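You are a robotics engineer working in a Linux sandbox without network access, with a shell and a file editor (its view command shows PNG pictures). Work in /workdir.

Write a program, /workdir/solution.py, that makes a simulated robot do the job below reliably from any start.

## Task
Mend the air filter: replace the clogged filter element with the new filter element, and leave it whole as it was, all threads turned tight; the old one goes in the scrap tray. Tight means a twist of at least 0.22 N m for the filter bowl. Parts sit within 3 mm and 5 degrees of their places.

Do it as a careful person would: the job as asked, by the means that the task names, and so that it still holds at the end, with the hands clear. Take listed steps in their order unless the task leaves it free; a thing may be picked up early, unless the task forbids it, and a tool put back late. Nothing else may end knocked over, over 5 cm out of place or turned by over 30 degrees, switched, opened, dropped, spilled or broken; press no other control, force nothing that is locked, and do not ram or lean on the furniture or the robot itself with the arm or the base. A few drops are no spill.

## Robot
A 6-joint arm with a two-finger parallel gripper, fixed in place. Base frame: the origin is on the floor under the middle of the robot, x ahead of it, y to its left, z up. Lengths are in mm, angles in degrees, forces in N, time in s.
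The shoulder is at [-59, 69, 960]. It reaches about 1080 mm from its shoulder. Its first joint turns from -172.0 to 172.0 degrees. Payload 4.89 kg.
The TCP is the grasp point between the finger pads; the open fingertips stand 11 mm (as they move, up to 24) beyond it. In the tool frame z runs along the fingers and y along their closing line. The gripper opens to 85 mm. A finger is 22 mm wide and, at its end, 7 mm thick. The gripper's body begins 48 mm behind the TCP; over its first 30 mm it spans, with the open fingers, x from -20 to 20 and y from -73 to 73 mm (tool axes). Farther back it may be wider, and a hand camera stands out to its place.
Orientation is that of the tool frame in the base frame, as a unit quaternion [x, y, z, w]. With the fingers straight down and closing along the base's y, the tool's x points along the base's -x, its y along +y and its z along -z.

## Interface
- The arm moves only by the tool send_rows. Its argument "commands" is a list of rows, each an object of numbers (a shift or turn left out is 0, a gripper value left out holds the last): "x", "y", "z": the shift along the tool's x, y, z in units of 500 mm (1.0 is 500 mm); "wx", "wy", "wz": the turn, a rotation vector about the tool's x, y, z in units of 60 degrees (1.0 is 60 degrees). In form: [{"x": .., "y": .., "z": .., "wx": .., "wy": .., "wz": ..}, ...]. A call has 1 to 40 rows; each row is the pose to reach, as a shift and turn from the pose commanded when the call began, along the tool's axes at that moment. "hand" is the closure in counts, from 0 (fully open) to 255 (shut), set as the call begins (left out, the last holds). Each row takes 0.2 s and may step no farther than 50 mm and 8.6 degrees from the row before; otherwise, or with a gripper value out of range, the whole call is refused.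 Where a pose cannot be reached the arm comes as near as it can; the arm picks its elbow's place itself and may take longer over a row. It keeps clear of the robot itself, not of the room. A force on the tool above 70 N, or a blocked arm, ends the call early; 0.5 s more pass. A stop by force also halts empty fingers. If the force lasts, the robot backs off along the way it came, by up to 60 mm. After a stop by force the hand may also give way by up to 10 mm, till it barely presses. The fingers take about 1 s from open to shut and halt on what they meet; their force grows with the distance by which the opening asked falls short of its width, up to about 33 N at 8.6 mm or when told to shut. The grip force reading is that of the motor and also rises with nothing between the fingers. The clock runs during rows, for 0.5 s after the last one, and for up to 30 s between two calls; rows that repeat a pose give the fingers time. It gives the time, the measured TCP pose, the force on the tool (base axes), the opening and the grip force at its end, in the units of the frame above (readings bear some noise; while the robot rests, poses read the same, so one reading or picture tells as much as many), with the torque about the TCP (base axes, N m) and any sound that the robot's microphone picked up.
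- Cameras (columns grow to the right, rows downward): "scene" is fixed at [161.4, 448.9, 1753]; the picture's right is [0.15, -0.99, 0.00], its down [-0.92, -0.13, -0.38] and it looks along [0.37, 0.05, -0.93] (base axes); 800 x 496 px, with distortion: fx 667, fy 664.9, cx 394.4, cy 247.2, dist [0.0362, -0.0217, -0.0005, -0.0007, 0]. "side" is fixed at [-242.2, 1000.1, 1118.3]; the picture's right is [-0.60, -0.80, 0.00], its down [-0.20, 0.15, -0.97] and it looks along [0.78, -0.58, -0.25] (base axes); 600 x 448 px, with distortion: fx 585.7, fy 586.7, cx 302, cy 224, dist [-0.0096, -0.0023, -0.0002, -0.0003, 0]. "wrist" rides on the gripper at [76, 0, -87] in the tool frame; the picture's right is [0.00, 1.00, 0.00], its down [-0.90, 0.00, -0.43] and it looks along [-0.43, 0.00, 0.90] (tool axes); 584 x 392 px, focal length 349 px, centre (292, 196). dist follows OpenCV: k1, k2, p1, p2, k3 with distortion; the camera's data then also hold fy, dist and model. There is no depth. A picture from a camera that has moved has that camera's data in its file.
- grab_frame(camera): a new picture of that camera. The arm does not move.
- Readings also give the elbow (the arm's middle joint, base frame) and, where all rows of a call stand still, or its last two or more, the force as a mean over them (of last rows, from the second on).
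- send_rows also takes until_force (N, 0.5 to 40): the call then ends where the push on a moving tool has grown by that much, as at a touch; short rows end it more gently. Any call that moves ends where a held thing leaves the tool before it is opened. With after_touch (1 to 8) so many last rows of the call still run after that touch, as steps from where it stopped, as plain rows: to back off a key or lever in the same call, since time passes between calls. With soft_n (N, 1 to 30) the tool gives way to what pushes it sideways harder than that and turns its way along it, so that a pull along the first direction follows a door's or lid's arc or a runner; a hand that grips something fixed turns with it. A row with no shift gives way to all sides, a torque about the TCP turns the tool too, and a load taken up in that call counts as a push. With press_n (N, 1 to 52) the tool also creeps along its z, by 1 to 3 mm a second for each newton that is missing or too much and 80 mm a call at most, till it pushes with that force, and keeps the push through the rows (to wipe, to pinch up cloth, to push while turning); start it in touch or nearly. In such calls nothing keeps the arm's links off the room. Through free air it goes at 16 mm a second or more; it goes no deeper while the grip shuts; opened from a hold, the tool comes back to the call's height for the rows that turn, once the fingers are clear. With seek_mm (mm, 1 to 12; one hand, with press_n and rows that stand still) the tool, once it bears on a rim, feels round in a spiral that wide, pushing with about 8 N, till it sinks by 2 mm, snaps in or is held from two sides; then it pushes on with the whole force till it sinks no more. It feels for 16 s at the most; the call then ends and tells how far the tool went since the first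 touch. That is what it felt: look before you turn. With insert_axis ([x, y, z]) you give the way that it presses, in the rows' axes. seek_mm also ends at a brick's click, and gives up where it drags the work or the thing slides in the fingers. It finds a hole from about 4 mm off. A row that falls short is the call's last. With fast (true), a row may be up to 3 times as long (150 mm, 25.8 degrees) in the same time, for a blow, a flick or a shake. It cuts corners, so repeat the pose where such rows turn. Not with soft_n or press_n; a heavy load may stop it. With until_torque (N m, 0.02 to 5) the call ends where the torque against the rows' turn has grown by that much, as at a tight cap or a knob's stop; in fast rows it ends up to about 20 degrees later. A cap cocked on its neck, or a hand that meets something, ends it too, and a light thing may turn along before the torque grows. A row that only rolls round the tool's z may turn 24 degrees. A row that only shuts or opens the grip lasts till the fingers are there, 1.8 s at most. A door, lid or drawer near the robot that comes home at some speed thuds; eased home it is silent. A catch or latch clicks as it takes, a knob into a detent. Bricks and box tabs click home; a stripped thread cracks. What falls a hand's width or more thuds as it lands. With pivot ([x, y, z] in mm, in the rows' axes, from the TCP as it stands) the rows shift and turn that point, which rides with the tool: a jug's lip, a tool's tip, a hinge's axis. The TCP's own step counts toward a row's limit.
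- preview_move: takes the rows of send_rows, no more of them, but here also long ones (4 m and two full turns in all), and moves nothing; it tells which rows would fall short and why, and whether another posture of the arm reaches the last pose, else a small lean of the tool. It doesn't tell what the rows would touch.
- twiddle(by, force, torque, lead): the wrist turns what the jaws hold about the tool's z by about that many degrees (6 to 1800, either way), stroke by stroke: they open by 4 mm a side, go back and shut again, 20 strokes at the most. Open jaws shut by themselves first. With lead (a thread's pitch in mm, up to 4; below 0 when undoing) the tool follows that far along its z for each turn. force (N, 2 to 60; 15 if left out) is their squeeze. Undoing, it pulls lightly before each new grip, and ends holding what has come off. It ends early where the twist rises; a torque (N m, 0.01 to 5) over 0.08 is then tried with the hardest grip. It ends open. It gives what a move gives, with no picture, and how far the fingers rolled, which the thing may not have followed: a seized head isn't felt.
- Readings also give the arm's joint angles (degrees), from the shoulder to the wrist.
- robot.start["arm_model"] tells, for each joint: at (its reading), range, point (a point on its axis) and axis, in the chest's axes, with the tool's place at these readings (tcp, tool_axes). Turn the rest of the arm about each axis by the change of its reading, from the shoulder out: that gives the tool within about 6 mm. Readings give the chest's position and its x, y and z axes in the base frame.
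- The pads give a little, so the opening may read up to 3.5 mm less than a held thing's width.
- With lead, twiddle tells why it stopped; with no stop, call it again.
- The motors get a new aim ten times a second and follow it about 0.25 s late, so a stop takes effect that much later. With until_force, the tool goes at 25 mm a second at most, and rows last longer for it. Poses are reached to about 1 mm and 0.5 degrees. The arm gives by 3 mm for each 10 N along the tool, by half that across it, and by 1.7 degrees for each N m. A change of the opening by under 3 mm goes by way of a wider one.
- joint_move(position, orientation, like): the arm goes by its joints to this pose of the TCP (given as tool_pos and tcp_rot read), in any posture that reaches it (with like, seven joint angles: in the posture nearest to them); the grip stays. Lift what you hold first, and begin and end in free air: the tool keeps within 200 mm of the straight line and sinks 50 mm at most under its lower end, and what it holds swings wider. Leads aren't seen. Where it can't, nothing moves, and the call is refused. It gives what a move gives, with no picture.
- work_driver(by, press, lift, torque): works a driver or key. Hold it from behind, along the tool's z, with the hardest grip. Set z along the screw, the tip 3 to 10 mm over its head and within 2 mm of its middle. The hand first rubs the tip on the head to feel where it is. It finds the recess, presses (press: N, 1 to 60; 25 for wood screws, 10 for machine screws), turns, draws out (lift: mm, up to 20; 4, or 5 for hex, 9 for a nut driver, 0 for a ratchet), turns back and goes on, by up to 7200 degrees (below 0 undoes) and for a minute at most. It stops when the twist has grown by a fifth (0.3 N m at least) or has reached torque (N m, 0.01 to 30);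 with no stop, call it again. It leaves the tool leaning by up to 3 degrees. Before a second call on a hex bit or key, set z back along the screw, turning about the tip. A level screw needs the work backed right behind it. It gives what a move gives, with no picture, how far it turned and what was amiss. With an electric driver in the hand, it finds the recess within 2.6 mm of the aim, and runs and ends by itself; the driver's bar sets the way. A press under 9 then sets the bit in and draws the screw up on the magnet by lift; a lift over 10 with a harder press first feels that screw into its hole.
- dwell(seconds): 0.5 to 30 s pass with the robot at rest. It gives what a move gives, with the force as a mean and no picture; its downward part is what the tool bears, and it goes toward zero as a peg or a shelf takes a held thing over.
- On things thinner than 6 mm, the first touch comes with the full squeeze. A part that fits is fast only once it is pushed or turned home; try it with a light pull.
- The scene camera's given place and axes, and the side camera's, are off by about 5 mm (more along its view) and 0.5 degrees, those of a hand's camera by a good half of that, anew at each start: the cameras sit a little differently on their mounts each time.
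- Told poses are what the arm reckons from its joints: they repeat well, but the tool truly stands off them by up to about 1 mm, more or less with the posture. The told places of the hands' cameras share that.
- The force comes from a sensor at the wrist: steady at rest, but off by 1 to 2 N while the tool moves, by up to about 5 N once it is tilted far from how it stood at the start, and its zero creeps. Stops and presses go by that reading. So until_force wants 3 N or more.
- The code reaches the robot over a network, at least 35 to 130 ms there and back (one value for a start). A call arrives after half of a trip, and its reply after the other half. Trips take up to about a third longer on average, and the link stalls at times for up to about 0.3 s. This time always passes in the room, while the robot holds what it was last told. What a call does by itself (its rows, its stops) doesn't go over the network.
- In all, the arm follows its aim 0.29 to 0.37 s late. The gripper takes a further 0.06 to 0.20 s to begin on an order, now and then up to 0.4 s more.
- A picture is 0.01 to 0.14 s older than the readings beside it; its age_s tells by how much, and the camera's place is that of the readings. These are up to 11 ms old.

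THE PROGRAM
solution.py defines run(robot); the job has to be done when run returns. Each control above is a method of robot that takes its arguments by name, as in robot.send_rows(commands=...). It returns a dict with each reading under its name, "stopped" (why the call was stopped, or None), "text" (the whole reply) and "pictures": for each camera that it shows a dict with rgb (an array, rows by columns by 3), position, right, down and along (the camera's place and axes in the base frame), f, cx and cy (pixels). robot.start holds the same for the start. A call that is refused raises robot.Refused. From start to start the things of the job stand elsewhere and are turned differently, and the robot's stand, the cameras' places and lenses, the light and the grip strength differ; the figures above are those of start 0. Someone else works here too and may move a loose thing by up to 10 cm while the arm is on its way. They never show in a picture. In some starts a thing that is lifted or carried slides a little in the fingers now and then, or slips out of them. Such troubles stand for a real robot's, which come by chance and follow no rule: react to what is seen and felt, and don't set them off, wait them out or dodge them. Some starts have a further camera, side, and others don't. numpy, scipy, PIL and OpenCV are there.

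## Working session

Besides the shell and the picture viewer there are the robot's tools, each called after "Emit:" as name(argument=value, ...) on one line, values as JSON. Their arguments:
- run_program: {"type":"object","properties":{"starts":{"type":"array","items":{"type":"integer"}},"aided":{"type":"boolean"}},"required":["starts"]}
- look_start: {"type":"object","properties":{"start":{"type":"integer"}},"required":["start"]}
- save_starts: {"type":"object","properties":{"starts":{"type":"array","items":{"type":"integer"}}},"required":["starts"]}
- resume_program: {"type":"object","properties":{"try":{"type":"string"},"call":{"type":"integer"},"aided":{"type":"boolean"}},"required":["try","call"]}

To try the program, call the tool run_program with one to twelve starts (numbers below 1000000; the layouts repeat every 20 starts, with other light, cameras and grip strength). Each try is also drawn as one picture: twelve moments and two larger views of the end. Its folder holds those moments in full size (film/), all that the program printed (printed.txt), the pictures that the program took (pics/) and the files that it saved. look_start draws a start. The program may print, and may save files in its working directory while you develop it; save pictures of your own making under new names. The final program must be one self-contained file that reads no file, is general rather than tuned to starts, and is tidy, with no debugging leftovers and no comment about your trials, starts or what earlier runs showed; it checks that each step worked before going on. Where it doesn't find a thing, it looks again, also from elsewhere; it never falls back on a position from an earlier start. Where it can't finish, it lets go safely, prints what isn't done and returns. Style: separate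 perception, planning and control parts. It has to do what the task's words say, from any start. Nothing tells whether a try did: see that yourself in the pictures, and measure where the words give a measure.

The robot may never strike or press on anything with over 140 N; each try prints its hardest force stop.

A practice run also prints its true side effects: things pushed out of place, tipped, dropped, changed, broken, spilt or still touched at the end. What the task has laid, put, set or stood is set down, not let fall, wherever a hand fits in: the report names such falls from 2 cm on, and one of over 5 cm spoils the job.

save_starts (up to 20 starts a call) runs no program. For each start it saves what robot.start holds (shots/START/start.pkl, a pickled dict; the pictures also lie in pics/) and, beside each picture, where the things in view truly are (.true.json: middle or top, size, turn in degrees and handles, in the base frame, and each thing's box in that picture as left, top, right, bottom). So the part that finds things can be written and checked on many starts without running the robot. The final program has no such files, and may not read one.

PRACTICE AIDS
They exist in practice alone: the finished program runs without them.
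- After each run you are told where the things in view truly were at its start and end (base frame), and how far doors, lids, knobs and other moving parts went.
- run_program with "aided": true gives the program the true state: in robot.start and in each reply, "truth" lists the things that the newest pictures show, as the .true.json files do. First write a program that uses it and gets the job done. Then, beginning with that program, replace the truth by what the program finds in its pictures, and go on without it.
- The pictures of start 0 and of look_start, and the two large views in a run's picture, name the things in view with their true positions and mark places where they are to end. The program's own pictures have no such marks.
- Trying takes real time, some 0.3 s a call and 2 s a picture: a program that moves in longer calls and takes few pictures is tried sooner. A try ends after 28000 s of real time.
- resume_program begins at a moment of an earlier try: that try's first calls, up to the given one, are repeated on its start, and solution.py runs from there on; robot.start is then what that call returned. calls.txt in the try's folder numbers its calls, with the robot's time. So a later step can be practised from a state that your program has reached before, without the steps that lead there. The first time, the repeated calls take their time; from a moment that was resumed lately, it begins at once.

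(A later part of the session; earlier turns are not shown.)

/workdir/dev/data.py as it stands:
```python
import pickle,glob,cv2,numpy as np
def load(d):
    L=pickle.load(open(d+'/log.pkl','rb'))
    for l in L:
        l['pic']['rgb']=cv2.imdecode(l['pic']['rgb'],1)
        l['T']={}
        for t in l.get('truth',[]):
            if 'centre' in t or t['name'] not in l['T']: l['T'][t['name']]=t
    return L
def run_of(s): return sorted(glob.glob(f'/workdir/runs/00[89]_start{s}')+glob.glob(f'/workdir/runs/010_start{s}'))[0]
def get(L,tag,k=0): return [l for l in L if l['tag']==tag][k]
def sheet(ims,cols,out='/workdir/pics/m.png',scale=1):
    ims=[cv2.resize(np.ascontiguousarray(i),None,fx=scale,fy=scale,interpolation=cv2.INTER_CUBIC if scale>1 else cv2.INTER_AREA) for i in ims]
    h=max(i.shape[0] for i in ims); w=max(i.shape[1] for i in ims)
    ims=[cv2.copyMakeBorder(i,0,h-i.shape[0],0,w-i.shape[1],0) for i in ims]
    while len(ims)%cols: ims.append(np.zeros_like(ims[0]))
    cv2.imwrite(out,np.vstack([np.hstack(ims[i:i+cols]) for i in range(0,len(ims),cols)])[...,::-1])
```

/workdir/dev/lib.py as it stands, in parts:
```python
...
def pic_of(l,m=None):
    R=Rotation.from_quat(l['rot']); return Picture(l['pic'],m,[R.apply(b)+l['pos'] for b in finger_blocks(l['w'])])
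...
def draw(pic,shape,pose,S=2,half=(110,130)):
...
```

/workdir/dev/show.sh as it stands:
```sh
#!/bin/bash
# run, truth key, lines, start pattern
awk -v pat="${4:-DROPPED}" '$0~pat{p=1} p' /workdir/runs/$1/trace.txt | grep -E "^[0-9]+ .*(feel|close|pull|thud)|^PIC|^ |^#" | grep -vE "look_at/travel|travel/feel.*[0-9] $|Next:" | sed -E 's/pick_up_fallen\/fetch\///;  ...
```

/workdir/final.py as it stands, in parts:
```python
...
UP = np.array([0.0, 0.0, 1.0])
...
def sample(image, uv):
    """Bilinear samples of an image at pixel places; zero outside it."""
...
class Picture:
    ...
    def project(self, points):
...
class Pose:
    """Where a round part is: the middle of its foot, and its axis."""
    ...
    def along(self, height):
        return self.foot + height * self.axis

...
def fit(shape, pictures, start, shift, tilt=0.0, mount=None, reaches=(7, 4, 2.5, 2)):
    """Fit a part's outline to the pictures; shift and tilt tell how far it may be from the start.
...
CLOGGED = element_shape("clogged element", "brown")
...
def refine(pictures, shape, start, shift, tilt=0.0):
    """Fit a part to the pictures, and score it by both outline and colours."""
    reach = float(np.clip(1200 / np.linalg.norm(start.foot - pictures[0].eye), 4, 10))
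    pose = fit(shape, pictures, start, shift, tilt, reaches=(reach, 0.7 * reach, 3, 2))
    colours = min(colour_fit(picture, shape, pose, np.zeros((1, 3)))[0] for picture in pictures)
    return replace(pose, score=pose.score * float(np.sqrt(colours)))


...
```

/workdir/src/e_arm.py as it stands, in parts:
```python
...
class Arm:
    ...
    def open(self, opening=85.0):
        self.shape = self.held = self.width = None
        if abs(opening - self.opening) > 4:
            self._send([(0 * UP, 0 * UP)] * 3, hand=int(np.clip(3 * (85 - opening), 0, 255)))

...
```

Emit:
run_program(starts=[42,62,63], aided=true)

```text
start 42: the program ran to its end; ended at 2342 s after 782 calls; force stops 0; side effects: element old was dropped, not set down; picture: runs/019_start42/film.png
truly, at the start (base frame, mm): new filter element middle [589.0, 615.0, 764.0], turned 170.0 degrees; filter bowl middle [490.0, 505.0, 847.0], turned -90.0 degrees; clogged filter element middle [490.0, 505.0, 830.0], turned -90.0 degrees; scrap tray top [415.0, 670.0, 744.0], turned -90.0 degrees; filter stand middle [490.0, 505.0, 792.0], turned -90.0 degrees
truly, at the end (base frame, mm): new filter element middle [589.0, 615.0, 764.0], turned 170.0 degrees; filter bowl middle [491.0, 345.0, 787.0], turned 160.0 degrees; clogged filter element middle [469.0, 568.0, 778.0], turned -91.0 degrees; scrap tray top [415.0, 670.0, 744.0], turned -90.0 degrees; scrap tray middle [415.0, 670.0, 750.0], turned -90.0 degrees
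dropped ('C', 'scrap_old', 2, 0.4)
Setback: the clogged element has slipped out of the fingers.
Setback: the clogged element is nowhere to be seen.
Setback: the clogged element is nowhere to be seen.
Setback: the clogged element is nowhere to be seen.
Setback: the clogged element is nowhere to be seen.
Setback: the clogged element is nowhere to be seen.
Setback: the clogged element is nowhere to be seen.
Setback: the clogged element is nowhere to be seen.
Setback: the clogged element is nowhere to be seen.
Setback: the clogged element is nowhere to be seen.
Setback: the clogged element is nowhere to be seen.
Setback: the clogged element is nowhere to be seen.
Setback: the clogged element is nowhere to be seen.
Setback: the clogged element is nowhere to be seen.
Not done: pick up what has fallen; put the clogged element in the scrap tray; fit the new element; put the bowl back on; screw the bowl tight; check the scrap tray.

start 62: the program ran to its end; ended at 579 s after 281 calls; force stops 0; side effects: none; picture: runs/019_start62/film.png
truly, at the start (base frame, mm): new filter element middle [589.0, 615.0, 764.0], turned 170.0 degrees; filter bowl middle [490.0, 505.0, 847.0], turned -90.0 degrees; clogged filter element middle [490.0, 505.0, 830.0], turned -90.0 degrees; scrap tray top [415.0, 670.0, 744.0], turned -90.0 degrees
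truly, at the end (base frame, mm): new filter element middle [490.0, 505.0, 830.0], turned 170.0 degrees; filter bowl middle [490.0, 505.0, 847.0], turned -179.0 degrees; clogged filter element middle [413.0, 668.0, 764.0], turned -142.0 degrees; scrap tray top [415.0, 670.0, 744.0], turned -90.0 degrees; scrap tray middle [415.0, 670.0, 750.0], turned -90.0 degrees; filter stand middle [490.0, 505.0, 792.0], turned -90.0 degrees; spares tray middle [572.0, 653.0, 750.0], turned -93.0 degrees; folded blue t-shirt middle [514.0, 931.0, 769.0], turned -89.0 degrees; folded blue t-shirt middle [531.0, 936.0, 749.0], turned -91.0 degrees
dropped ('C', 'scrap_old', 2, 0.4)
Setback: the clogged element has slipped out of the fingers.
Setback: the clogged element stopped -4 mm from its place.
The bowl is tight at 0.35 N m.
The air filter is mended.

start 63: the program ran to its end; ended at 733 s after 350 calls; force stops 0; side effects: none; picture: runs/019_start63/film.png
truly, at the start (base frame, mm): new filter element middle [543.0, 622.0, 764.0], turned 96.0 degrees; filter bowl middle [390.0, 505.0, 847.0], turned -90.0 degrees; clogged filter element middle [390.0, 505.0, 830.0], turned -90.0 degrees; scrap tray top [315.0, 670.0, 744.0], turned -90.0 degrees; leaflet middle [727.0, 418.0, 873.0], turned -102.0 degrees; red filter middle [546.0, 80.0, 753.0], turned -90.0 degrees; extension tube middle [620.0, 80.0, 756.0], turned -90.0 degrees; optics holder middle [620.0, 80.0, 745.0], turned -90.0 degrees; camera lens middle [694.0, 80.0, 789.0], turned -90.0 degrees; filter stand middle [390.0, 505.0, 792.0], turned -90.0 degrees; camera body middle [530.0, -35.0, 766.0], turned -90.0 degrees; spares tray middle [513.0, 580.0, 750.0], turned -89.0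 degrees; lock ring middle [670.0, -35.0, 746.0], turned -90.0 degrees
truly, at the end (base frame, mm): new filter element middle [390.0, 505.0, 830.0], turned 89.0 degrees; filter bowl middle [390.0, 505.0, 847.0], turned 180.0 degrees; clogged filter element middle [315.0, 671.0, 764.0], turned -107.0 degrees; scrap tray top [315.0, 670.0, 744.0], turned -90.0 degrees; scrap tray middle [315.0, 670.0, 750.0], turned -90.0 degrees; filter stand middle [390.0, 505.0, 792.0], turned -90.0 degrees; spares tray middle [513.0, 581.0, 750.0], turned -89.0 degrees; folded blue t-shirt middle [414.0, 931.0, 769.0], turned -89.0 degrees; folded blue t-shirt middle [431.0, 936.0, 749.0], turned -91.0 degrees
dropped ('C', 'scrap_old', 2, 0.4)
Setback: the clogged element has slipped out of the fingers.
Setback: the clogged element stopped +6 mm from its place.
Setback: the clogged element stopped +7 mm from its place.
Setback: the clogged element stopped +7 mm from its place.
Setback: the clogged element stopped +5 mm from its place.
Setback: the clogged element has slipped out of the fingers.
The bowl is tight at 0.40 N m.
The air filter is mended.
```

```bash
cd /workdir && dev/show.sh 019_start63 "clo " 200 | grep -E "check_hold|find_held|lower|Setback|close" | sed -n '8,44p' | cut -c1-135; echo; dev/show.sh 019_start62 "clo " 200 | grep -E "check_hold|find_held|lower|Setback" | sed -n '7,16p' | cut -c1-135; cat > /tmp/v.py <<'EOF'
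exec(open('/workdir/dev/lib.py').read())
A=load('/workdir/runs/019_start42'); T=Pose(np.array([469,568,758.]),UP); ims=[]
for i,l in enumerate(A[:40]):
    if 'fallen' not in l['tag']: continue
    pic=pic_of(l,l['mount'])
    if sample(pic.clear,pic.project(T.along(20)[None]))[0]<1: continue
    p=refine([pic],CLOGGED,T,(3,3,2)); print(i,l['tag'][-30:],'d %.0f edge %.2f score %.2f'%(np.linalg.norm(pic.eye-T.foot),fit(CLOGGED,[pic],T,(3,3,2)).score,p.score))
    if len(ims)<3: ims.append(draw(pic,CLOGGED,p,S=4,half=(45,45)))
B=load('/workdir/runs/019_start63'); k=[l for l in B if 'scrap_old' in l['tag'] and 'check_hold' in l['tag']]
sheet(ims+[cv2.resize(k[1]['pic']['rgb'],(536,360))],4)
EOF
python3 /tmp/v.py
```

```text
271 take/enclose/settle/move n=2 p=[370.0, 588.4, 839.7] F=[0.3, 0.3, -0.3] w=72.4 
274 take/enclose/feel n=9 p=[369.3, 588.3, 779.2] F=[0.7, 0.5, 0.1] w=72.4 
PIC 26 take/enclose/look 'clo ': ([370.0, 589.0, 764.0], 63)
277 take/close n=5 p=[369.3, 588.3, 779.4] F=[0.5, 0.8, 0.5] w=30.0 
PIC 27 put_aside/set_down/check_hold/look 'clo ': ([522.0, 389.0, 791.0], 61)
    find_held clogged element: foot [529.9 372.  779.8] tilt 62.9 score 0.54 err [-0.3 -1.1 -2.1]
294 put_aside/set_down/lower/feel n=21 p=[522.6, 388.8, 777.7] F=[0.8, 0.5, 0.4] w=29.6 ['stopped in row 15
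296 put_aside/set_down/lower/feel n=9 p=[522.7, 388.8, 777.7] F=[0.9, 0.4, 0.8] w=29.6 ['stopped in row 4
PIC 28 put_aside/set_down/check_hold/look 'clo ': ([523.0, 390.0, 763.0], 61)
    find_held clogged element: foot [530.8 372.7 751.2] tilt 62.9 score 0.57 err [-0.2 -1.4 -2.7]
## Setback: the clogged element stopped +6 mm from its place.
PIC 31 put_aside/set_down/check_hold/look 'clo ': ([522.0, 385.0, 794.0], 61)
    find_held clogged element: foot [513.6 400.4 782.6] tilt 62.9 score 0.62 err [-0.3 -0.4 -2.3]
322 put_aside/set_down/lower/feel n=21 p=[522.3, 384.1, 777.0] F=[0.8, 0.5, 0.0] w=29.2 ['stopped in row 15
324 put_aside/set_down/lower/feel n=9 p=[522.4, 384.1, 777.0] F=[1.1, 0.7, 1.0] w=29.2 ['stopped in row 4
PIC 32 put_aside/set_down/check_hold/look 'clo ': ([522.0, 384.0, 762.0], 61)
    find_held clogged element: foot [514.9 399.3 751.9] tilt 61.6 score 0.57 err [ 0.7 -0.5 -0.6]
## Setback: the clogged element stopped +7 mm from its place.
PIC 35 put_aside/set_down/check_hold/look 'clo ': ([522.0, 386.0, 796.0], 65)
    find_held clogged element: foot [530.6 368.  785.5] tilt 67.0 score 0.56 err [ 0.2 -1.7 -2.7]
350 put_aside/set_down/lower/feel n=21 p=[522.2, 383.6, 772.1] F=[0.8, 0.6, 0.1] w=28.8 ['stopped in row 15
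352 put_aside/set_down/lower/feel n=8 p=[522.3, 383.6, 772.1] F=[1.2, 0.7, 0.7] w=28.8 ['stopped in row 3
PIC 36 put_aside/set_down/check_hold/look 'clo ': ([521.0, 386.0, 762.0], 65)
    find_held clogged element: foot [529.4 369.2 752.3] tilt 64.6 score 0.58 err [ 0.3 -0.7 -1.1]
## Setback: the clogged element stopped +7 mm from its place.
PIC 39 put_aside/set_down/check_hold/look 'clo ': ([521.0, 384.0, 794.0], 71)
    find_held clogged element: foot [513.2 399.7 786.9] tilt 71.2 score 0.65 err [ 0.8 -1.2 -0.6]
378 put_aside/set_down/lower/feel n=21 p=[520.7, 386.6, 767.9] F=[0.7, 0.2, 0.6] w=28.8 ['stopped in row 15
380 put_aside/set_down/lower/feel n=8 p=[521.1, 386.7, 767.9] F=[0.6, 0.7, 0.2] w=28.8 ['stopped in row 3
PIC 40 put_aside/set_down/check_hold/look 'clo ': ([522.0, 386.0, 760.0], 71)
    find_held clogged element: foot [513.5 401.5 753.1] tilt 71.3 score 0.64 err [ 0.1 -1.4 -0.5]
## Setback: the clogged element stopped +5 mm from its place.
## Setback: the clogged element has slipped out of the fingers.
437 take/enclose/open n=3 p=[468.5, 481.2, 844.0] F=[0.4, 1.1, 0.4] w=72.0 
PIC 49 take/enclose/look 'clo ': ([468.0, 482.0, 754.0], 90)
439 take/enclose/settle/move n=2 p=[467.9, 480.8, 844.7] F=[1.0, 0.5, -0.4] w=72.0 
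440 take/enclose/settle/move n=2 p=[467.5, 482.1, 844.7] F=[1.1, 0.1, 0.0] w=72.0 

PIC 34 scrap_old_element/set_down/check_hold/look 'clo ': ([414.0, 669.0, 795.0], 2)
    find_held clogged element: foot [414.3 670.2 774.5] tilt 3.6 score 0.61 err [-0.5  0.2 -0.5]
354 scrap_old_element/set_down/lower/feel n=19 p=[408.4, 661.0, 778.3] F=[0.3, -0.5, 2.0] w=28.7 ['stopped in row 16
PIC 35 scrap_old_element/set_down/check_hold/look 'clo ': ([416.0, 670.0, 764.0], 2)
    find_held clogged element: foot [416.7 672.  739.9] tilt 9.9 score 0.51 err [ 2.7  4.8 -4.4]
## Setback: the clogged element stopped -4 mm from its place.
PIC 37 scrap_old_element/set_down/check_hold/look 'clo ': ([411.0, 665.0, 798.0], 8)
    find_held clogged element: None
378 scrap_old_element/set_down/lower/feel n=19 p=[402.6, 654.1, 777.5] F=[-0.4, -0.1, 2.8] w=28.7 ['stopped in row 16
PIC 38 scrap_old_element/set_down/check_hold/look 'clo ': ([411.0, 665.0, 766.0], 8)
19 llen/fetch/locate/look_at/look d 231 edge 0.52 score 0.47
20 /search/overviews/look_at/look d 430 edge 0.43 score 0.37
22 /search/overviews/look_at/look d 480 edge 0.48 score 0.42
23 /search/overviews/look_at/look d 457 edge 0.44 score 0.33
24 /search/overviews/look_at/look d 492 edge 0.49 score 0.40
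27 tch/locate/search/look_at/look d 417 edge 0.18 score 0.14
28 /search/overviews/look_at/look d 505 edge 0.56 score 0.51
29 tch/locate/search/look_at/look d 433 edge 0.28 score 0.24
30 tch/locate/search/look_at/look d 415 edge 0.29 score 0.17
31 tch/locate/search/look_at/look d 417 edge 0.22 score 0.15
32 /search/overviews/look_at/look d 538 edge 0.54 score 0.47
33 tch/locate/search/look_at/look d 431 edge 0.25 score 0.20
38 tch/locate/search/look_at/look d 490 edge 0.30 score 0.27
```

View /workdir/pics/m.png

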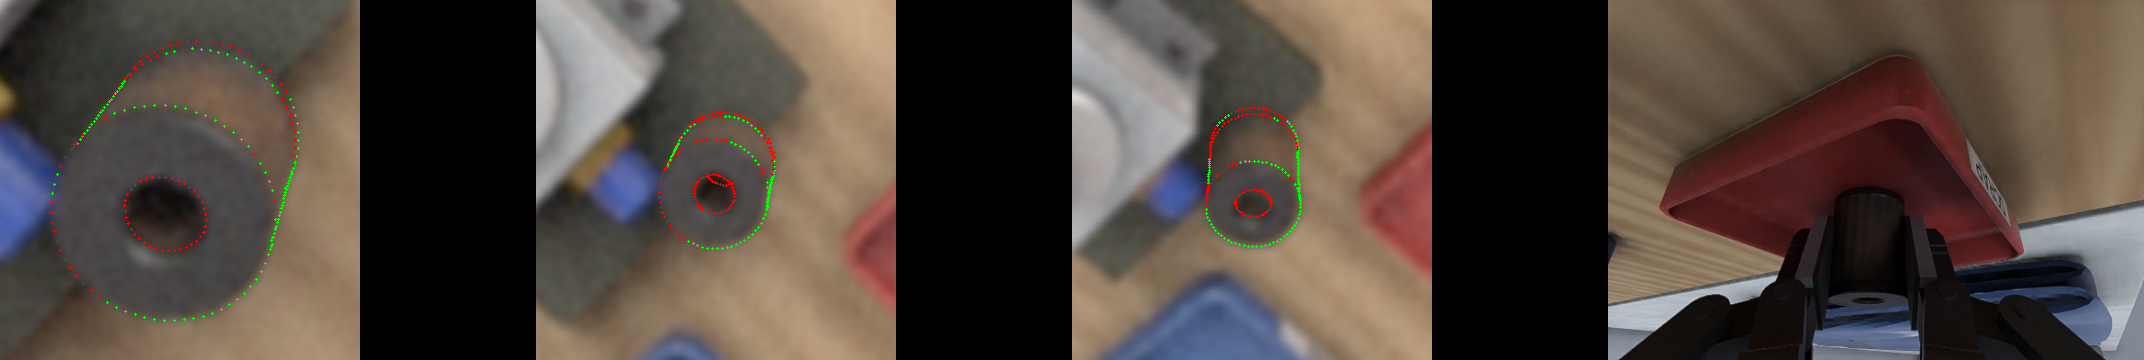

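```bash
cd /workdir && ls && ls src dev && wc -l src/* && cat dev/build.sh
```

```text
__pycache__
dev
final.py
pics
runs
shots
solution.py
src
start0
tools_list.py
dev:
P.json
base.py
build.sh
col.py
data.py
drop.py
ev1.py
ev10.py
ev2.py
ev2b.py
ev3.py
ev4.py
ev5.py
ev6.py
ev7.py
ev8.py
ev9.py
events.py
fp.pkl
geom.py
lib.py
lying.pkl
mk_lying.py
mont.py
mounts.pkl
p1.py
p2.py
p3.py
p4.py
p5.py
p6.py
scen.sh
show.sh
t1.py
tr.sh
tune.py
v.py
wrap.py

src:
a_head.py
b_see.py
c_find.py
d_plan.py
e_arm.py
f_job.py
   56 src/a_head.py
  282 src/b_see.py
  213 src/c_find.py
  306 src/d_plan.py
  119 src/e_arm.py
  398 src/f_job.py
 1374 total
#!/bin/bash
cd /workdir; cat src/[a-f]_*.py > final.py
if [ "$1" = dev ]; then cat final.py dev/wrap.py $2 > solution.py; else cp final.py solution.py; fi
python3 -m py_compile solution.py && wc -l solution.py; python3 -m pyflakes final.py 2>/dev/null; awk 'length>120{print FILENAME": "FNR" too long"}' final.py
```

```bash
cd /workdir && cat src/a_head.py src/b_see.py src/c_find.py
```

```text
"""Replace the clogged element of an air filter.

The bowl is unscrewed and stood on the bench, the clogged element is set down
in the scrap tray, the new one is put on the post, and the bowl is screwed
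tight again.  Lengths are in mm, angles in degrees, forces in N.
"""
from contextlib import suppress
from dataclasses import dataclass, replace
from functools import cached_property

import cv2
import numpy as np
from scipy.optimize import least_squares
from scipy.spatial.transform import Rotation

UP = np.array([0.0, 0.0, 1.0])


def unit(v):
    return v / np.maximum(np.linalg.norm(v, axis=-1, keepdims=True), 1e-9)


def ramp(x, zero, one):
    return np.clip((x - zero) / (one - zero), 0.0, 1.0)


def wrap(angle):
    return (angle + 180.0) % 360.0 - 180.0


def level(heading):
    """The level unit vector with this heading."""
    return np.array([np.cos(np.radians(heading)), np.sin(np.radians(heading)), 0.0])


def heading_of(v):
    return float(np.degrees(np.arctan2(v[1], v[0])))


def apart(a, b):
    """Distance as seen from above."""
    return float(np.hypot(a[0] - b[0], a[1] - b[1]))


def at_height(point, z):
    return np.array([point[0], point[1], z], float)


def turn_between(a, b):
    """The least rotation that takes direction a to direction b."""
    cross = np.cross(a, b)
    if np.linalg.norm(cross) < 1e-9 and np.dot(a, b) < 0:
        cross = 1e-9 * unit(np.cross(a, [0.6, 0.8, 0.1]))
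    return Rotation.from_rotvec(unit(cross) * np.arctan2(np.linalg.norm(cross), np.dot(a, b)))


# ----------------------------------------------------------------------------
# Perception: pictures in, places of things out
# ----------------------------------------------------------------------------

WOOD = np.array([1.0, 0.78, 0.56])
BRIGHTNESS = {"dark": 0, "brown": 1, "brass": 2, "glass": 2, "metal": 3, "pale": 3}
BLEED = 0.25  # pixels by which blur moves an edge towards its dark side


def sample(image, uv):
    """Bilinear samples of an image at pixel places; zero outside it."""
    flat = np.nan_to_num(uv).reshape(-1, 2).astype(np.float32)
    count = len(flat)
    flat = np.pad(flat, ((0, -count % 1024 + 1024), (0, 0))).reshape(-1, 1024, 2)
    values = cv2.remap(image, flat, None, cv2.INTER_LINEAR)
    return values.reshape(-1, *image.shape[2:])[:count].reshape(*uv.shape[:-1], *image.shape[2:])


class Picture:
    """One picture with its camera's geometry and maps of the colours that matter."""

    def __init__(self, data, mount=None, blind=()):
        self.data = data
        self.blind = blind
        self.place(np.zeros(6) if mount is None else mount)

    def place(self, mount):
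        """Correct the camera's told place by a shift and a turn in its own axes."""
        axes = unit(np.array([self.data[k] for k in ("right", "down", "along")], float))
        self.eye = np.asarray(self.data["position"], float) + mount[:3] @ axes
        self.axes = Rotation.from_rotvec(mount[3:], degrees=True).as_matrix().T @ axes

    def project(self, points):
        d = self.data
        local = (points - self.eye) @ self.axes.T
        depth = np.maximum(local[..., 2], 1e-3)
        x, y = np.clip(local[..., 0] / depth, -2, 2), np.clip(local[..., 1] / depth, -2, 2)
        if d.get("dist") is not None:
            k1, k2, p1, p2, k3 = d["dist"]
            rr = np.minimum(x * x + y * y, 1.5)
            scale = 1 + rr * (k1 + rr * (k2 + rr * k3))
            x, y = (x * scale + 2 * p1 * x * y + p2 * (rr + 2 * x * x),
                    y * scale + 2 * p2 * x * y + p1 * (rr + 2 * y * y))
        return np.stack([d["f"] * x + d["cx"] - 0.5, d.get("fy", d["f"]) * y + d["cy"] - 0.5], -1)

    @cached_property
    def clear(self):
        """One where the picture shows the room, zero on the robot's own fingers."""
        mask = np.ones(self.data["rgb"].shape[:2], np.uint8)
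        for corners in self.blind:
            hull = cv2.convexHull(np.round(self.project(corners)).astype(np.int32))
            cv2.fillConvexPoly(mask, hull, 0)
        return mask.astype(np.float32)

    @cached_property
    def rgb(self):
        """The picture, balanced so that the wooden bench top has a standard colour."""
        rgb = cv2.GaussianBlur(np.asarray(self.data["rgb"], np.float32), (0, 0), 0.7) + 2.0
        r, g, b = rgb[::3, ::3].reshape(-1, 3).T
        wood = (r > 1.05 * g) & (r < 1.6 * g) & (g > 1.14 * b) & (g < 1.9 * b) & (r > 55)
        if wood.mean() < 0.03:
            return rgb / (1.2 * float(np.percentile(g, 80)))
        return (rgb * WOOD / np.median([r[wood], g[wood], b[wood]], axis=1)).astype(np.float32)

    @cached_property
    def colours(self):
        """For each material, how well each pixel fits it, from 0 to 1."""
        rgb = cv2.GaussianBlur(self.rgb, (0, 0), 0.8)
        r, g, b = np.moveaxis(rgb, 2, 0)
        light = rgb.mean(axis=2)
        warm, yellow = np.log(r / g), np.log(g / b)
        grey = ramp(np.hypot(warm - 0.06, yellow - 0.03), 0.28, 0.16)
        return {
            "dark": ramp(light, 0.55, 0.38) * ramp(np.abs(warm - 0.08), 0.4, 0.2) * ramp(np.abs(yellow), 0.3, 0.14),
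            "pale": ramp(light, 0.3, 0.47) * grey,
            "metal": ramp(light, 0.35, 0.5) * grey,
            "glass": ramp(light, 0.25, 0.4) * grey,
            "brown": ramp(light, 0.55, 0.42) * ramp(warm, 0.13, 0.22) * ramp(yellow, 0.05, 0.14),
            "brass": ramp(yellow, 0.42, 0.62) * ramp(warm, 0.6, 0.45),
            "red": ramp(warm, 0.5, 0.7) * ramp(yellow, 0.35, 0.2),
            "blue": ramp(warm, -0.15, -0.3) * ramp(yellow, -0.2, -0.35),
            "wood": ramp(np.hypot(warm - 0.25, yellow - 0.33), 0.24, 0.16) * ramp(light, 0.3, 0.42),
        }


@dataclass
class Pose:
    """Where a round part is: the middle of its foot, and its axis."""
    foot: np.ndarray
    axis: np.ndarray
    score: float = 0.0

    @cached_property
    def frame(self):
        return turn_between(UP, self.axis).as_matrix()

    @property
    def tilt(self):
        return float(np.degrees(np.arccos(np.clip(self.axis[2], -1, 1))))

    @property
    def lying(self):
        return self.tilt > 45

    def along(self, height):
        return self.foot + height * self.axis

    def shifted(self, shift):
        return Pose(self.foot + shift, self.axis)

    def distance(self, other):
        return max(float(np.linalg.norm(self.along(height) - other.along(height))) for height in (0, 40))

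    def to_world(self, points):
        return points @ self.frame.T + self.foot

    def to_local(self, points):
        return (points - self.foot) @ self.frame


class Shape:
    """A solid of revolution, given by its profile: (radius, height, material of the next band)."""

    CELL = 0.25

    def __init__(self, name, profile, tells, reversible=False):
        self.name, self.tells, self.reversible = name, tells, reversible
        self.corners = np.array([p[:2] for p in profile], float)
        self.materials = [p[2] for p in profile[:-1]]
        step = unit(np.diff(self.corners, axis=0))
        self.normals = np.stack([step[:, 1], -step[:, 0]], 1)
        self.radius, self.height = self.corners.max(axis=0)
        section = np.zeros((int(self.height / self.CELL) + 24, int(self.radius / self.CELL) + 24), np.uint8)
        cv2.fillPoly(section, [np.round(self.corners / self.CELL + [0, 8]).astype(np.int32)], 1)
        self.section = cv2.erode(section, np.ones((5, 5), np.uint8)) > 0

    def ways_round(self, pose):
        """The poses that look the same as this one."""
        return [pose, Pose(pose.along(self.height), -pose.axis)] if self.reversible else [pose]

    @staticmethod
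    def _ring(radius, height, angles):
        radius, height, angles = np.broadcast_arrays(radius, height, angles)
        return np.stack([radius * np.cos(angles), radius * np.sin(angles), height], -1)

    def _faces(self, band, points, angles, eye):
        return (self._ring(*self.normals[band], angles) * unit(eye - points)).sum(-1)

    def _unhidden(self, points, eye):
        steps = np.geomspace(1.5, self.height + self.radius, 36)[:, None, None]
        ray = points + steps * unit(eye - points)
        col = np.minimum(np.hypot(ray[..., 0], ray[..., 1]) / self.CELL, self.section.shape[1] - 1)
        row = np.clip(ray[..., 2] / self.CELL + 8, 0, self.section.shape[0] - 1)
        return ~self.section[row.astype(int), col.astype(int)].any(axis=0)

    @cached_property
    def _skin(self):
        """Points spread evenly over the bands whose colour tells the part."""
        rows = []
        for band, material in enumerate(self.materials):
            if material in self.tells:
                a, b = self.corners[band:band + 2]
                gap = 2.0 if max(a[0], b[0]) < 7 else self.radius / 5
                count = int(np.linalg.norm(b - a) / gap + 0.5)
                for share in (np.arange(count) + 0.5) / max(count, 1):
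                    radius, height = a + share * (b - a)
                    angles = np.linspace(0, 2 * np.pi, int(2 * np.pi * radius / gap) + 1, endpoint=False) + height
                    rows.append((self._ring(radius, height, angles), self._ring(*self.normals[band], angles),
                                 np.full(len(angles), self.tells.index(material))))
        return [np.concatenate(part) for part in zip(*rows)]

    def skin(self, eye):
        """The surface points that an eye sees, for each telling material."""
        points, normals, kinds = self._skin
        front = (normals * unit(eye - points)).sum(-1) > 0.15
        points, kinds = points[front], kinds[front]
        seen = self._unhidden(points, eye)
        return {m: points[seen & (kinds == k)] for k, m in enumerate(self.tells)}

    def outline(self, eye):
        """The edges that an eye sees: point, direction, way into the part, sign of the step outward."""
        rows = []

        def add(points, tangents, inward, sign):
            rows.append((points, tangents, inward, np.full(len(points), sign)))

        against_room = {"dark": 1, "brass": -1}
        for band, material in enumerate(self.materials):
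            (r0, z0), (r1, z1) = self.corners[band:band + 2]
            nr, nz = self.normals[band]
            if material and nr > 0.05:
                count = int(np.hypot(r1 - r0, z1 - z0) / 1.5) + 1
                share = (np.arange(count) + 0.5) / count
                radius, height = r0 + share * (r1 - r0), z0 + share * (z1 - z0)
                cosine = (nr * r0 + nz * (z0 - eye[2])) / (nr * max(np.hypot(eye[0], eye[1]), 1e-6))
                for side in (-1, 1) if abs(cosine) < 1 else ():
                    angles = np.full(count, np.arctan2(eye[1], eye[0]) + side * np.arccos(cosine))
                    add(self._ring(radius, height, angles), self._ring(r1 - r0, z1 - z0, angles),
                        -self._ring(nr, nz, angles), against_room.get(material, 0))
            if band == 0 or not (material and self.materials[band - 1]):
                continue
            before = self.materials[band - 1]
            angles = np.linspace(0, 2 * np.pi, int(24 + 3 * r0), endpoint=False)
            points = self._ring(r0, z0, angles)
            tangents = self._ring(1.0, 0.0, angles + np.pi / 2)
            first, second = (self._faces(b, points, angles, eye) > 0 for b in (band - 1, band))
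            pr, pz = self.normals[band - 1]
            if pr * nz - pz * nr > 0.01:
                inward = -self._ring(pr + nr, pz + nz, angles)
                for seen, shown in ((first & ~second, before), (second & ~first, material)):
                    add(points[seen], tangents[seen], inward[seen], against_room.get(shown, 0))
            if BRIGHTNESS[before] != BRIGHTNESS[material]:
                seen = first & second
                add(points[seen], tangents[seen], self._ring(r1 - r0, z1 - z0, angles)[seen],
                    np.sign(BRIGHTNESS[before] - BRIGHTNESS[material]))
        points, tangents, inward, signs = (np.concatenate(part) for part in zip(*rows))
        seen = self._unhidden(points, eye)
        return points[seen], unit(tangents[seen]), unit(inward[seen]), signs[seen]


def find_edges(picture, shape, pose, reach):
    """Pair points of the part's outline with the colour steps that lie within reach (pixels)."""
    points, tangents, inward, signs = shape.outline(pose.to_local(picture.eye))
    uv, ahead, inside = (picture.project(pose.to_world(points + d)) for d in (0, 0.2 * tangents, 0.2 * inward))
    seen = sample(picture.clear, uv) > 0.99
    points, signs, uv, run, inside = points[seen], signs[seen], uv[seen], unit(ahead - uv)[seen], inside[seen]
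    normals = run[:, ::-1] * [1, -1]
    normals *= np.where(((inside - uv) * normals).sum(1) > 0, -1, 1)[:, None]
    offsets = np.arange(-reach - 1.5, reach + 1.51, 0.5)
    line = uv[:, None] + offsets[:, None] * normals[:, None]
    profile = sum(sample(picture.rgb, line + shift * run[:, None]) for shift in (-1.2, 0, 1.2)) / 3
    step = profile[:, 4:] - profile[:, :-4]
    offsets = offsets[2:-2]
    strength = np.linalg.norm(step, axis=2) * (signs[:, None] * step.sum(2) >= 0)
    before, middle, after = strength[:, :-2], strength[:, 1:-1], strength[:, 2:]
    peaks = np.sqrt(middle) * (middle >= before) * (middle > after)
    best = np.argmax(peaks * np.exp(-0.7 * (offsets[1:-1] / reach) ** 2), axis=1)
    before, middle, after, peak = (x[np.arange(len(best)), best] for x in (before, middle, after, peaks))
    fine = np.clip((after - before) / np.maximum(2 * middle - before - after, 1e-6) / 4, -0.25, 0.25)
    found = uv + (offsets[1:-1][best] + fine + BLEED * signs)[:, None] * normals
    light = sample(picture.rgb, found).mean(axis=1)
    return points, normals, found, ramp(peak ** 2 / np.sqrt(0.05 + 2 * light), 0.03, 0.15)


def fit(shape, pictures, start, shift, tilt=0.0, mount=None, reaches=(7, 4, 2.5, 2)):
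    """Fit a part's outline to the pictures; shift and tilt tell how far it may be from the start.

    Given a mount, that correction of the camera's place is fitted too, in place.
    """
    spread = np.r_[np.broadcast_to(shift, 3), tilt, tilt, [0.0] * 6 if mount is None else [3.0, 3.0, 6.0] + [0.4] * 3]
    free = spread > 0
    values = np.r_[np.zeros(5), np.zeros(6) if mount is None else mount]

    def pose_at(x):
        values[free] = x
        if mount is not None:
            mount[:] = values[5:]
            for picture in pictures:
                picture.place(mount)
        axis = start.frame @ unit(np.r_[np.radians(values[3:5]), 1.0])
        return Pose(start.foot + values[:3] + shape.height / 2 * (start.axis - axis), axis)

    def misses(pose, edges):
        return np.concatenate([((p.project(pose.to_world(points)) - found) * normals).sum(1)
                               for p, (points, normals, found, _) in zip(pictures, edges)])

    def residuals(x, edges, weights, scale):
        miss = misses(pose_at(x), edges) / scale
        return np.r_[weights * miss / (1 + miss * miss) ** 0.4, x / spread[free]]

    pose = pose_at(values[free])
    for reach in reaches:
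        edges = [find_edges(p, shape, pose, reach) for p in pictures]
        weights = np.concatenate([e[3] for e in edges])
        if weights.sum() < 10:
            return replace(start, score=0.0)
        pose = pose_at(least_squares(residuals, values[free], args=(edges, np.sqrt(weights), reach / 3),
                                     x_scale=spread[free], max_nfev=12, ftol=1e-4).x)
    support = weights * ramp(np.abs(misses(pose, edges)), 1.6, 0.8)
    return replace(pose, score=float(support.sum() / max(len(support), 40)))


def element_shape(name, paper):
    return Shape(name, [
        (5.7, 0, "dark"), (14.45, 0, "dark"), (14.95, 0.5, "dark"), (14.95, 4.8, "dark"), (14.8, 4.8, paper),
        (14.8, 36.5, "dark"), (14.95, 36.5, "dark"), (14.95, 39.5, "dark"), (14.45, 40, "dark"), (7.2, 40, "dark"),
        (5.7, 38.5, "dark"), (5.7, 36.5, paper), (5.7, 4.8, "dark"), (5.7, 0, None)], ("dark", paper), True)


NEW = element_shape("new element", "pale")
CLOGGED = element_shape("clogged element", "brown")
BOWL = Shape("bowl", [
    (0, 0, "dark"), (26.5, 0, "dark"), (26.8, 21.8, "dark"), (24.5, 21.8, "glass"), (24.5, 67.9, "dark"),
    (24.0, 71.3, "dark"), (21.5, 74.8, "dark"), (17.5, 78.1, "dark"), (12.0, 80.4, "dark"), (4.85, 81.8, "brass"),
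    (4.85, 93.7, "brass"), (0, 93.7, None)], ("dark", "brass", "glass"))
POST = Shape("post", [
    (0, 0, None), (20.85, 0, "metal"), (20.85, 9.15, "metal"), (20.0, 10, "metal"), (4.8, 10, "dark"),
    (4.8, 39.4, "dark"), (3.0, 43.5, "dark"), (0, 43.5, None)], ("dark", "metal"))

HEAD_TOP = 60.0
PLATE_TOP = 18.0
SEAT = {POST: 0.0, BOWL: 6.0, CLOGGED: 10.0, NEW: 10.0}
PITCH = 2.0
TRAY_SIZE = np.array([120.0, 100.0])
TRAY_RIM = 20.0
TRAY_FLOOR = 4.0
SURE = 0.42


def colour_fit(picture, shape, pose, shifts):
    """How well the colours agree with the part at each of these shifts from the pose."""
    agreement = np.ones(len(shifts))
    for material, points in shape.skin(pose.to_local(picture.eye)).items():
        if len(points) < 3:
            agreement *= 0.4
            continue
        points = pose.to_world(points[np.linspace(0, len(points) - 1, min(len(points), 36)).astype(int)])
        uv = picture.project(points + shifts[:, None])
        clear = sample(picture.clear, uv)
        hits = (clear * sample(picture.colours[material], uv)).sum(1)
        unseen = np.maximum(0.6 * len(points) - clear.sum(1), 0)
        agreement *= (hits + 0.25 * unseen) / (clear.sum(1) + unseen)
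    return agreement ** (1 / len(shape.tells))


def stands_out(picture, shape, pose, shifts):
    """How little of the colour of the part's body there is round about it, at each of these shifts from the pose."""
    middle = pose.along(shape.height / 2)
    ring = (np.hypot(shape.radius, shape.height / 2) + 2) * np.array([level(turn) for turn in range(0, 360, 20)])
    ring = middle + turn_between(UP, unit(picture.eye - middle)).apply(ring)
    return 1 - 0.7 * sample(picture.colours[shape.tells[-1]], picture.project(ring + shifts[:, None])).mean(axis=1)


def candidates(picture, shape, guesses, radius, plane):
    """The most promising poses within radius of the guesses, shifted in the given plane."""
    cell = min(2 * radius, 72.0)
    fine = np.arange(-cell / 2 + 1.5, cell / 2, 3.0)
    shifts = np.stack(np.meshgrid(fine, fine), -1).reshape(-1, 2) @ plane
    rings = int(np.ceil(radius / cell - 0.5))
    coarse = cell * np.arange(-rings, rings + 1)
    rows, columns = picture.clear.shape
    found = []
    for guess in guesses:
        for offset in np.stack(np.meshgrid(coarse, coarse), -1).reshape(-1, 2) @ plane:
            pose = guess.shifted(offset)
            u, v = picture.project(pose.along(shape.height / 2) + shifts).T
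            if np.linalg.norm(offset) < radius + cell / 2 and ((u > 0) & (u < columns) & (v > 0) & (v < rows)).any():
                scores = colour_fit(picture, shape, pose, shifts)
                if pose.lying:
                    scores *= stands_out(picture, shape, pose, shifts)
                for _ in range(3):
                    best = shifts[np.argmax(scores)]
                    found.append(Pose(pose.foot + best, pose.axis, float(scores.max())))
                    scores = scores * (np.linalg.norm(shifts - best, axis=1) > 9)
    return distinct([pose for pose in found if pose.score > 0.3], 6, int(4 + min(radius, 400) / 8) * len(guesses[:3]))


def distinct(poses, gap, count):
    """The best poses, without those that repeat a better one."""
    chosen = []
    for pose in sorted(poses, key=lambda p: -p.score):
        if len(chosen) < count and all(pose.distance(other) > gap for other in chosen):
            chosen.append(pose)
    return chosen


def refine(pictures, shape, start, shift, tilt=0.0):
    """Fit a part to the pictures, and score it by both outline and colours."""
    reach = float(np.clip(1200 / np.linalg.norm(start.foot - pictures[0].eye), 4, 10))
    pose = fit(shape, pictures, start, shift, tilt, reaches=(reach, 0.7 * reach, 3, 2))
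    colours = min(colour_fit(picture, shape, pose, np.zeros((1, 3)))[0] for picture in pictures)
    return replace(pose, score=pose.score * float(np.sqrt(colours)))


def find_parts(picture, shape, guesses, radius, rise=2.0, plane=np.eye(3)[:2]):
    """The poses near the guesses at which the picture shows the part, the surest first."""
    poses = [refine([picture], shape, start, (3, 3, rise), 12.0 * start.lying)
             for start in candidates(picture, shape, guesses, radius, plane)]
    return distinct([pose for pose in poses if pose.score >= SURE], 25, 3)


def find_part(*arguments, **options):
    """The surest of those poses, or None."""
    return next(iter(find_parts(*arguments, **options)), None)


def confirm(picture, shape, pose, rise):
    """The part's pose if its outline shows just where it is expected, whatever the light does to its colours."""
    pose = fit(shape, [picture], pose, (3, 3, rise), 12.0 * pose.lying)
    return pose if pose.score >= SURE else None


def find_held(picture, shape, expected, hand):
    """Where a held part is now, or None; it may have slid or swung between the pads."""
    x, y, z = hand.rotation.as_matrix().T
    poses = []
    for angle in (0, -9, 9, -18, 18):
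        swing = Rotation.from_rotvec(angle * y, degrees=True)
        guess = Pose(hand.position + swing.apply(expected.foot - hand.position), swing.apply(expected.axis))
        poses += find_parts(picture, shape, [guess], 18, 5.0, np.array([x, z]))
    if not poses:
        return None
    return fit(shape, [picture], max(poses, key=lambda p: p.score), 3.0, 3.0, reaches=(4, 3, 2))


def calibrate(pictures, rough):
    """From views all round the bowl: its pose, and the error in the hand camera's told place."""
    sightings = [(picture, find_part(picture, BOWL, [rough], 24, 8.0)) for picture in pictures]
    sightings = [(picture, pose) for picture, pose in sightings if pose]
    if len(sightings) < len(pictures) - 1:
        return None, None
    terms = [np.c_[np.eye(3), -picture.axes.T] for picture, _ in sightings] + [np.eye(6)[3:] * 0.15]
    values = [pose.foot for _, pose in sightings] + [np.zeros(3)]
    foot, shift = np.linalg.lstsq(np.vstack(terms), np.hstack(values), rcond=None)[0].reshape(2, 3)
    mount = np.r_[shift, 0.0, 0.0, 0.0]
    bowl = fit(BOWL, [picture for picture, _ in sightings], Pose(foot, UP), (5, 5, 8), 0.0, mount, (8, 6, 4, 2.5, 2))
    return (bowl, mount) if bowl.score > 0.6 else (None, None)


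class Plan:
    """Colour maps of pictures, laid out as seen from above on a level plane."""

    def __init__(self, pictures, middle, radius, cell):
        self.pictures, self.cell = pictures, cell
        ticks = np.arange(-radius, radius + 1, cell)
        x, y = np.meshgrid(middle[0] + ticks, middle[1] + ticks)
        self.points = np.stack([x, y, np.full_like(x, middle[2])], -1)
        self.pixels = [p.project(self.points) for p in pictures]
        self.clear = [sample(p.clear, uv) for p, uv in zip(pictures, self.pixels)]
        self.seen = np.max(self.clear, axis=0)

    def colour(self, name):
        return np.max([clear * sample(p.colours[name], uv)
                       for p, uv, clear in zip(self.pictures, self.pixels, self.clear)], axis=0)

    def room(self):
        """For each cell, the distance to the nearest spot that is not bare bench."""
        bare = cv2.medianBlur((self.colour("wood") > 0.5).astype(np.uint8), 5)
        return self.cell * cv2.distanceTransform(np.pad(bare, 1), cv2.DIST_L2, 5)[1:-1, 1:-1]


@dataclass
class Tray:
    middle: np.ndarray
    heading: float
    score: float

    def inside_by(self, point):
        """How far inside the rim a point lies."""
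        offset = np.array([(point - self.middle) @ level(self.heading + turn) for turn in (0, 90)])
        return float(np.min(TRAY_SIZE / 2 - np.abs(offset)))


def find_tray(pictures, colour, near, radius):
    """The tray of this colour near a point of the bench top, or None."""
    plan = Plan(pictures, near + 0.75 * TRAY_RIM * UP, radius + 90, 3.0 if radius < 400 else 6.0)
    paint = plan.colour(colour)
    ticks = plan.cell * np.arange(-int(105 / plan.cell), int(105 / plan.cell) + 1)
    x, y = np.meshgrid(ticks, ticks)
    best = None
    for heading in range(0, 180, 6):
        c, s, _ = level(heading)
        beyond = np.maximum(np.abs(c * x + s * y) - TRAY_SIZE[0] / 2, np.abs(c * y - s * x) - TRAY_SIZE[1] / 2)
        shares = []
        for zone in (beyond < 0, (beyond > 3) & (beyond < 22)):
            painted, seen = (cv2.filter2D(m, -1, (zone / zone.sum()).astype(np.float32),
                                          borderType=cv2.BORDER_CONSTANT) for m in (paint, plan.seen))
            shares.append(painted / (0.6 * seen + 0.4))
        scores = shares[0] - 1.5 * shares[1]
        cell = np.unravel_index(np.argmax(scores), scores.shape)
        if best is None or scores[cell] > best.score:
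            best = Tray(at_height(plan.points[cell], near[2]), heading, float(scores[cell]))
    return best if best.score > 0.4 else None


def fingertip(opening):
    """How far the fingertips stand beyond the TCP at this opening."""
    return float(np.sqrt(57.2 ** 2 - (opening / 2 - 4.8) ** 2)) - 32.5


def finger_blocks(opening):
    """Corner points, in the tool frame, of convex blocks that cover the fingers."""
    tip, face = fingertip(opening), opening / 2
    sections = [[(face, tip + 1, 12), (face + 9, tip + 1, 12), (face, tip - 40, 12), (face + 22, tip - 40, 14)],
                [(face + 2, tip - 36, 15), (face + 24, tip - 30, 15), (14, -50, 20), (75, -50, 20)]]
    return [np.array([(x * half, side * y, z) for y, z, half in section for x in (-1, 1)])
            for section in sections for side in (-1, 1)]


def part_block(shape, pose):
    """Corner points of a convex block that covers a part."""
    return pose.to_world(np.array([(radius + 1.5) * level(heading) + height * UP
                                   for radius, height in shape.corners for heading in range(0, 360, 20)]))
```

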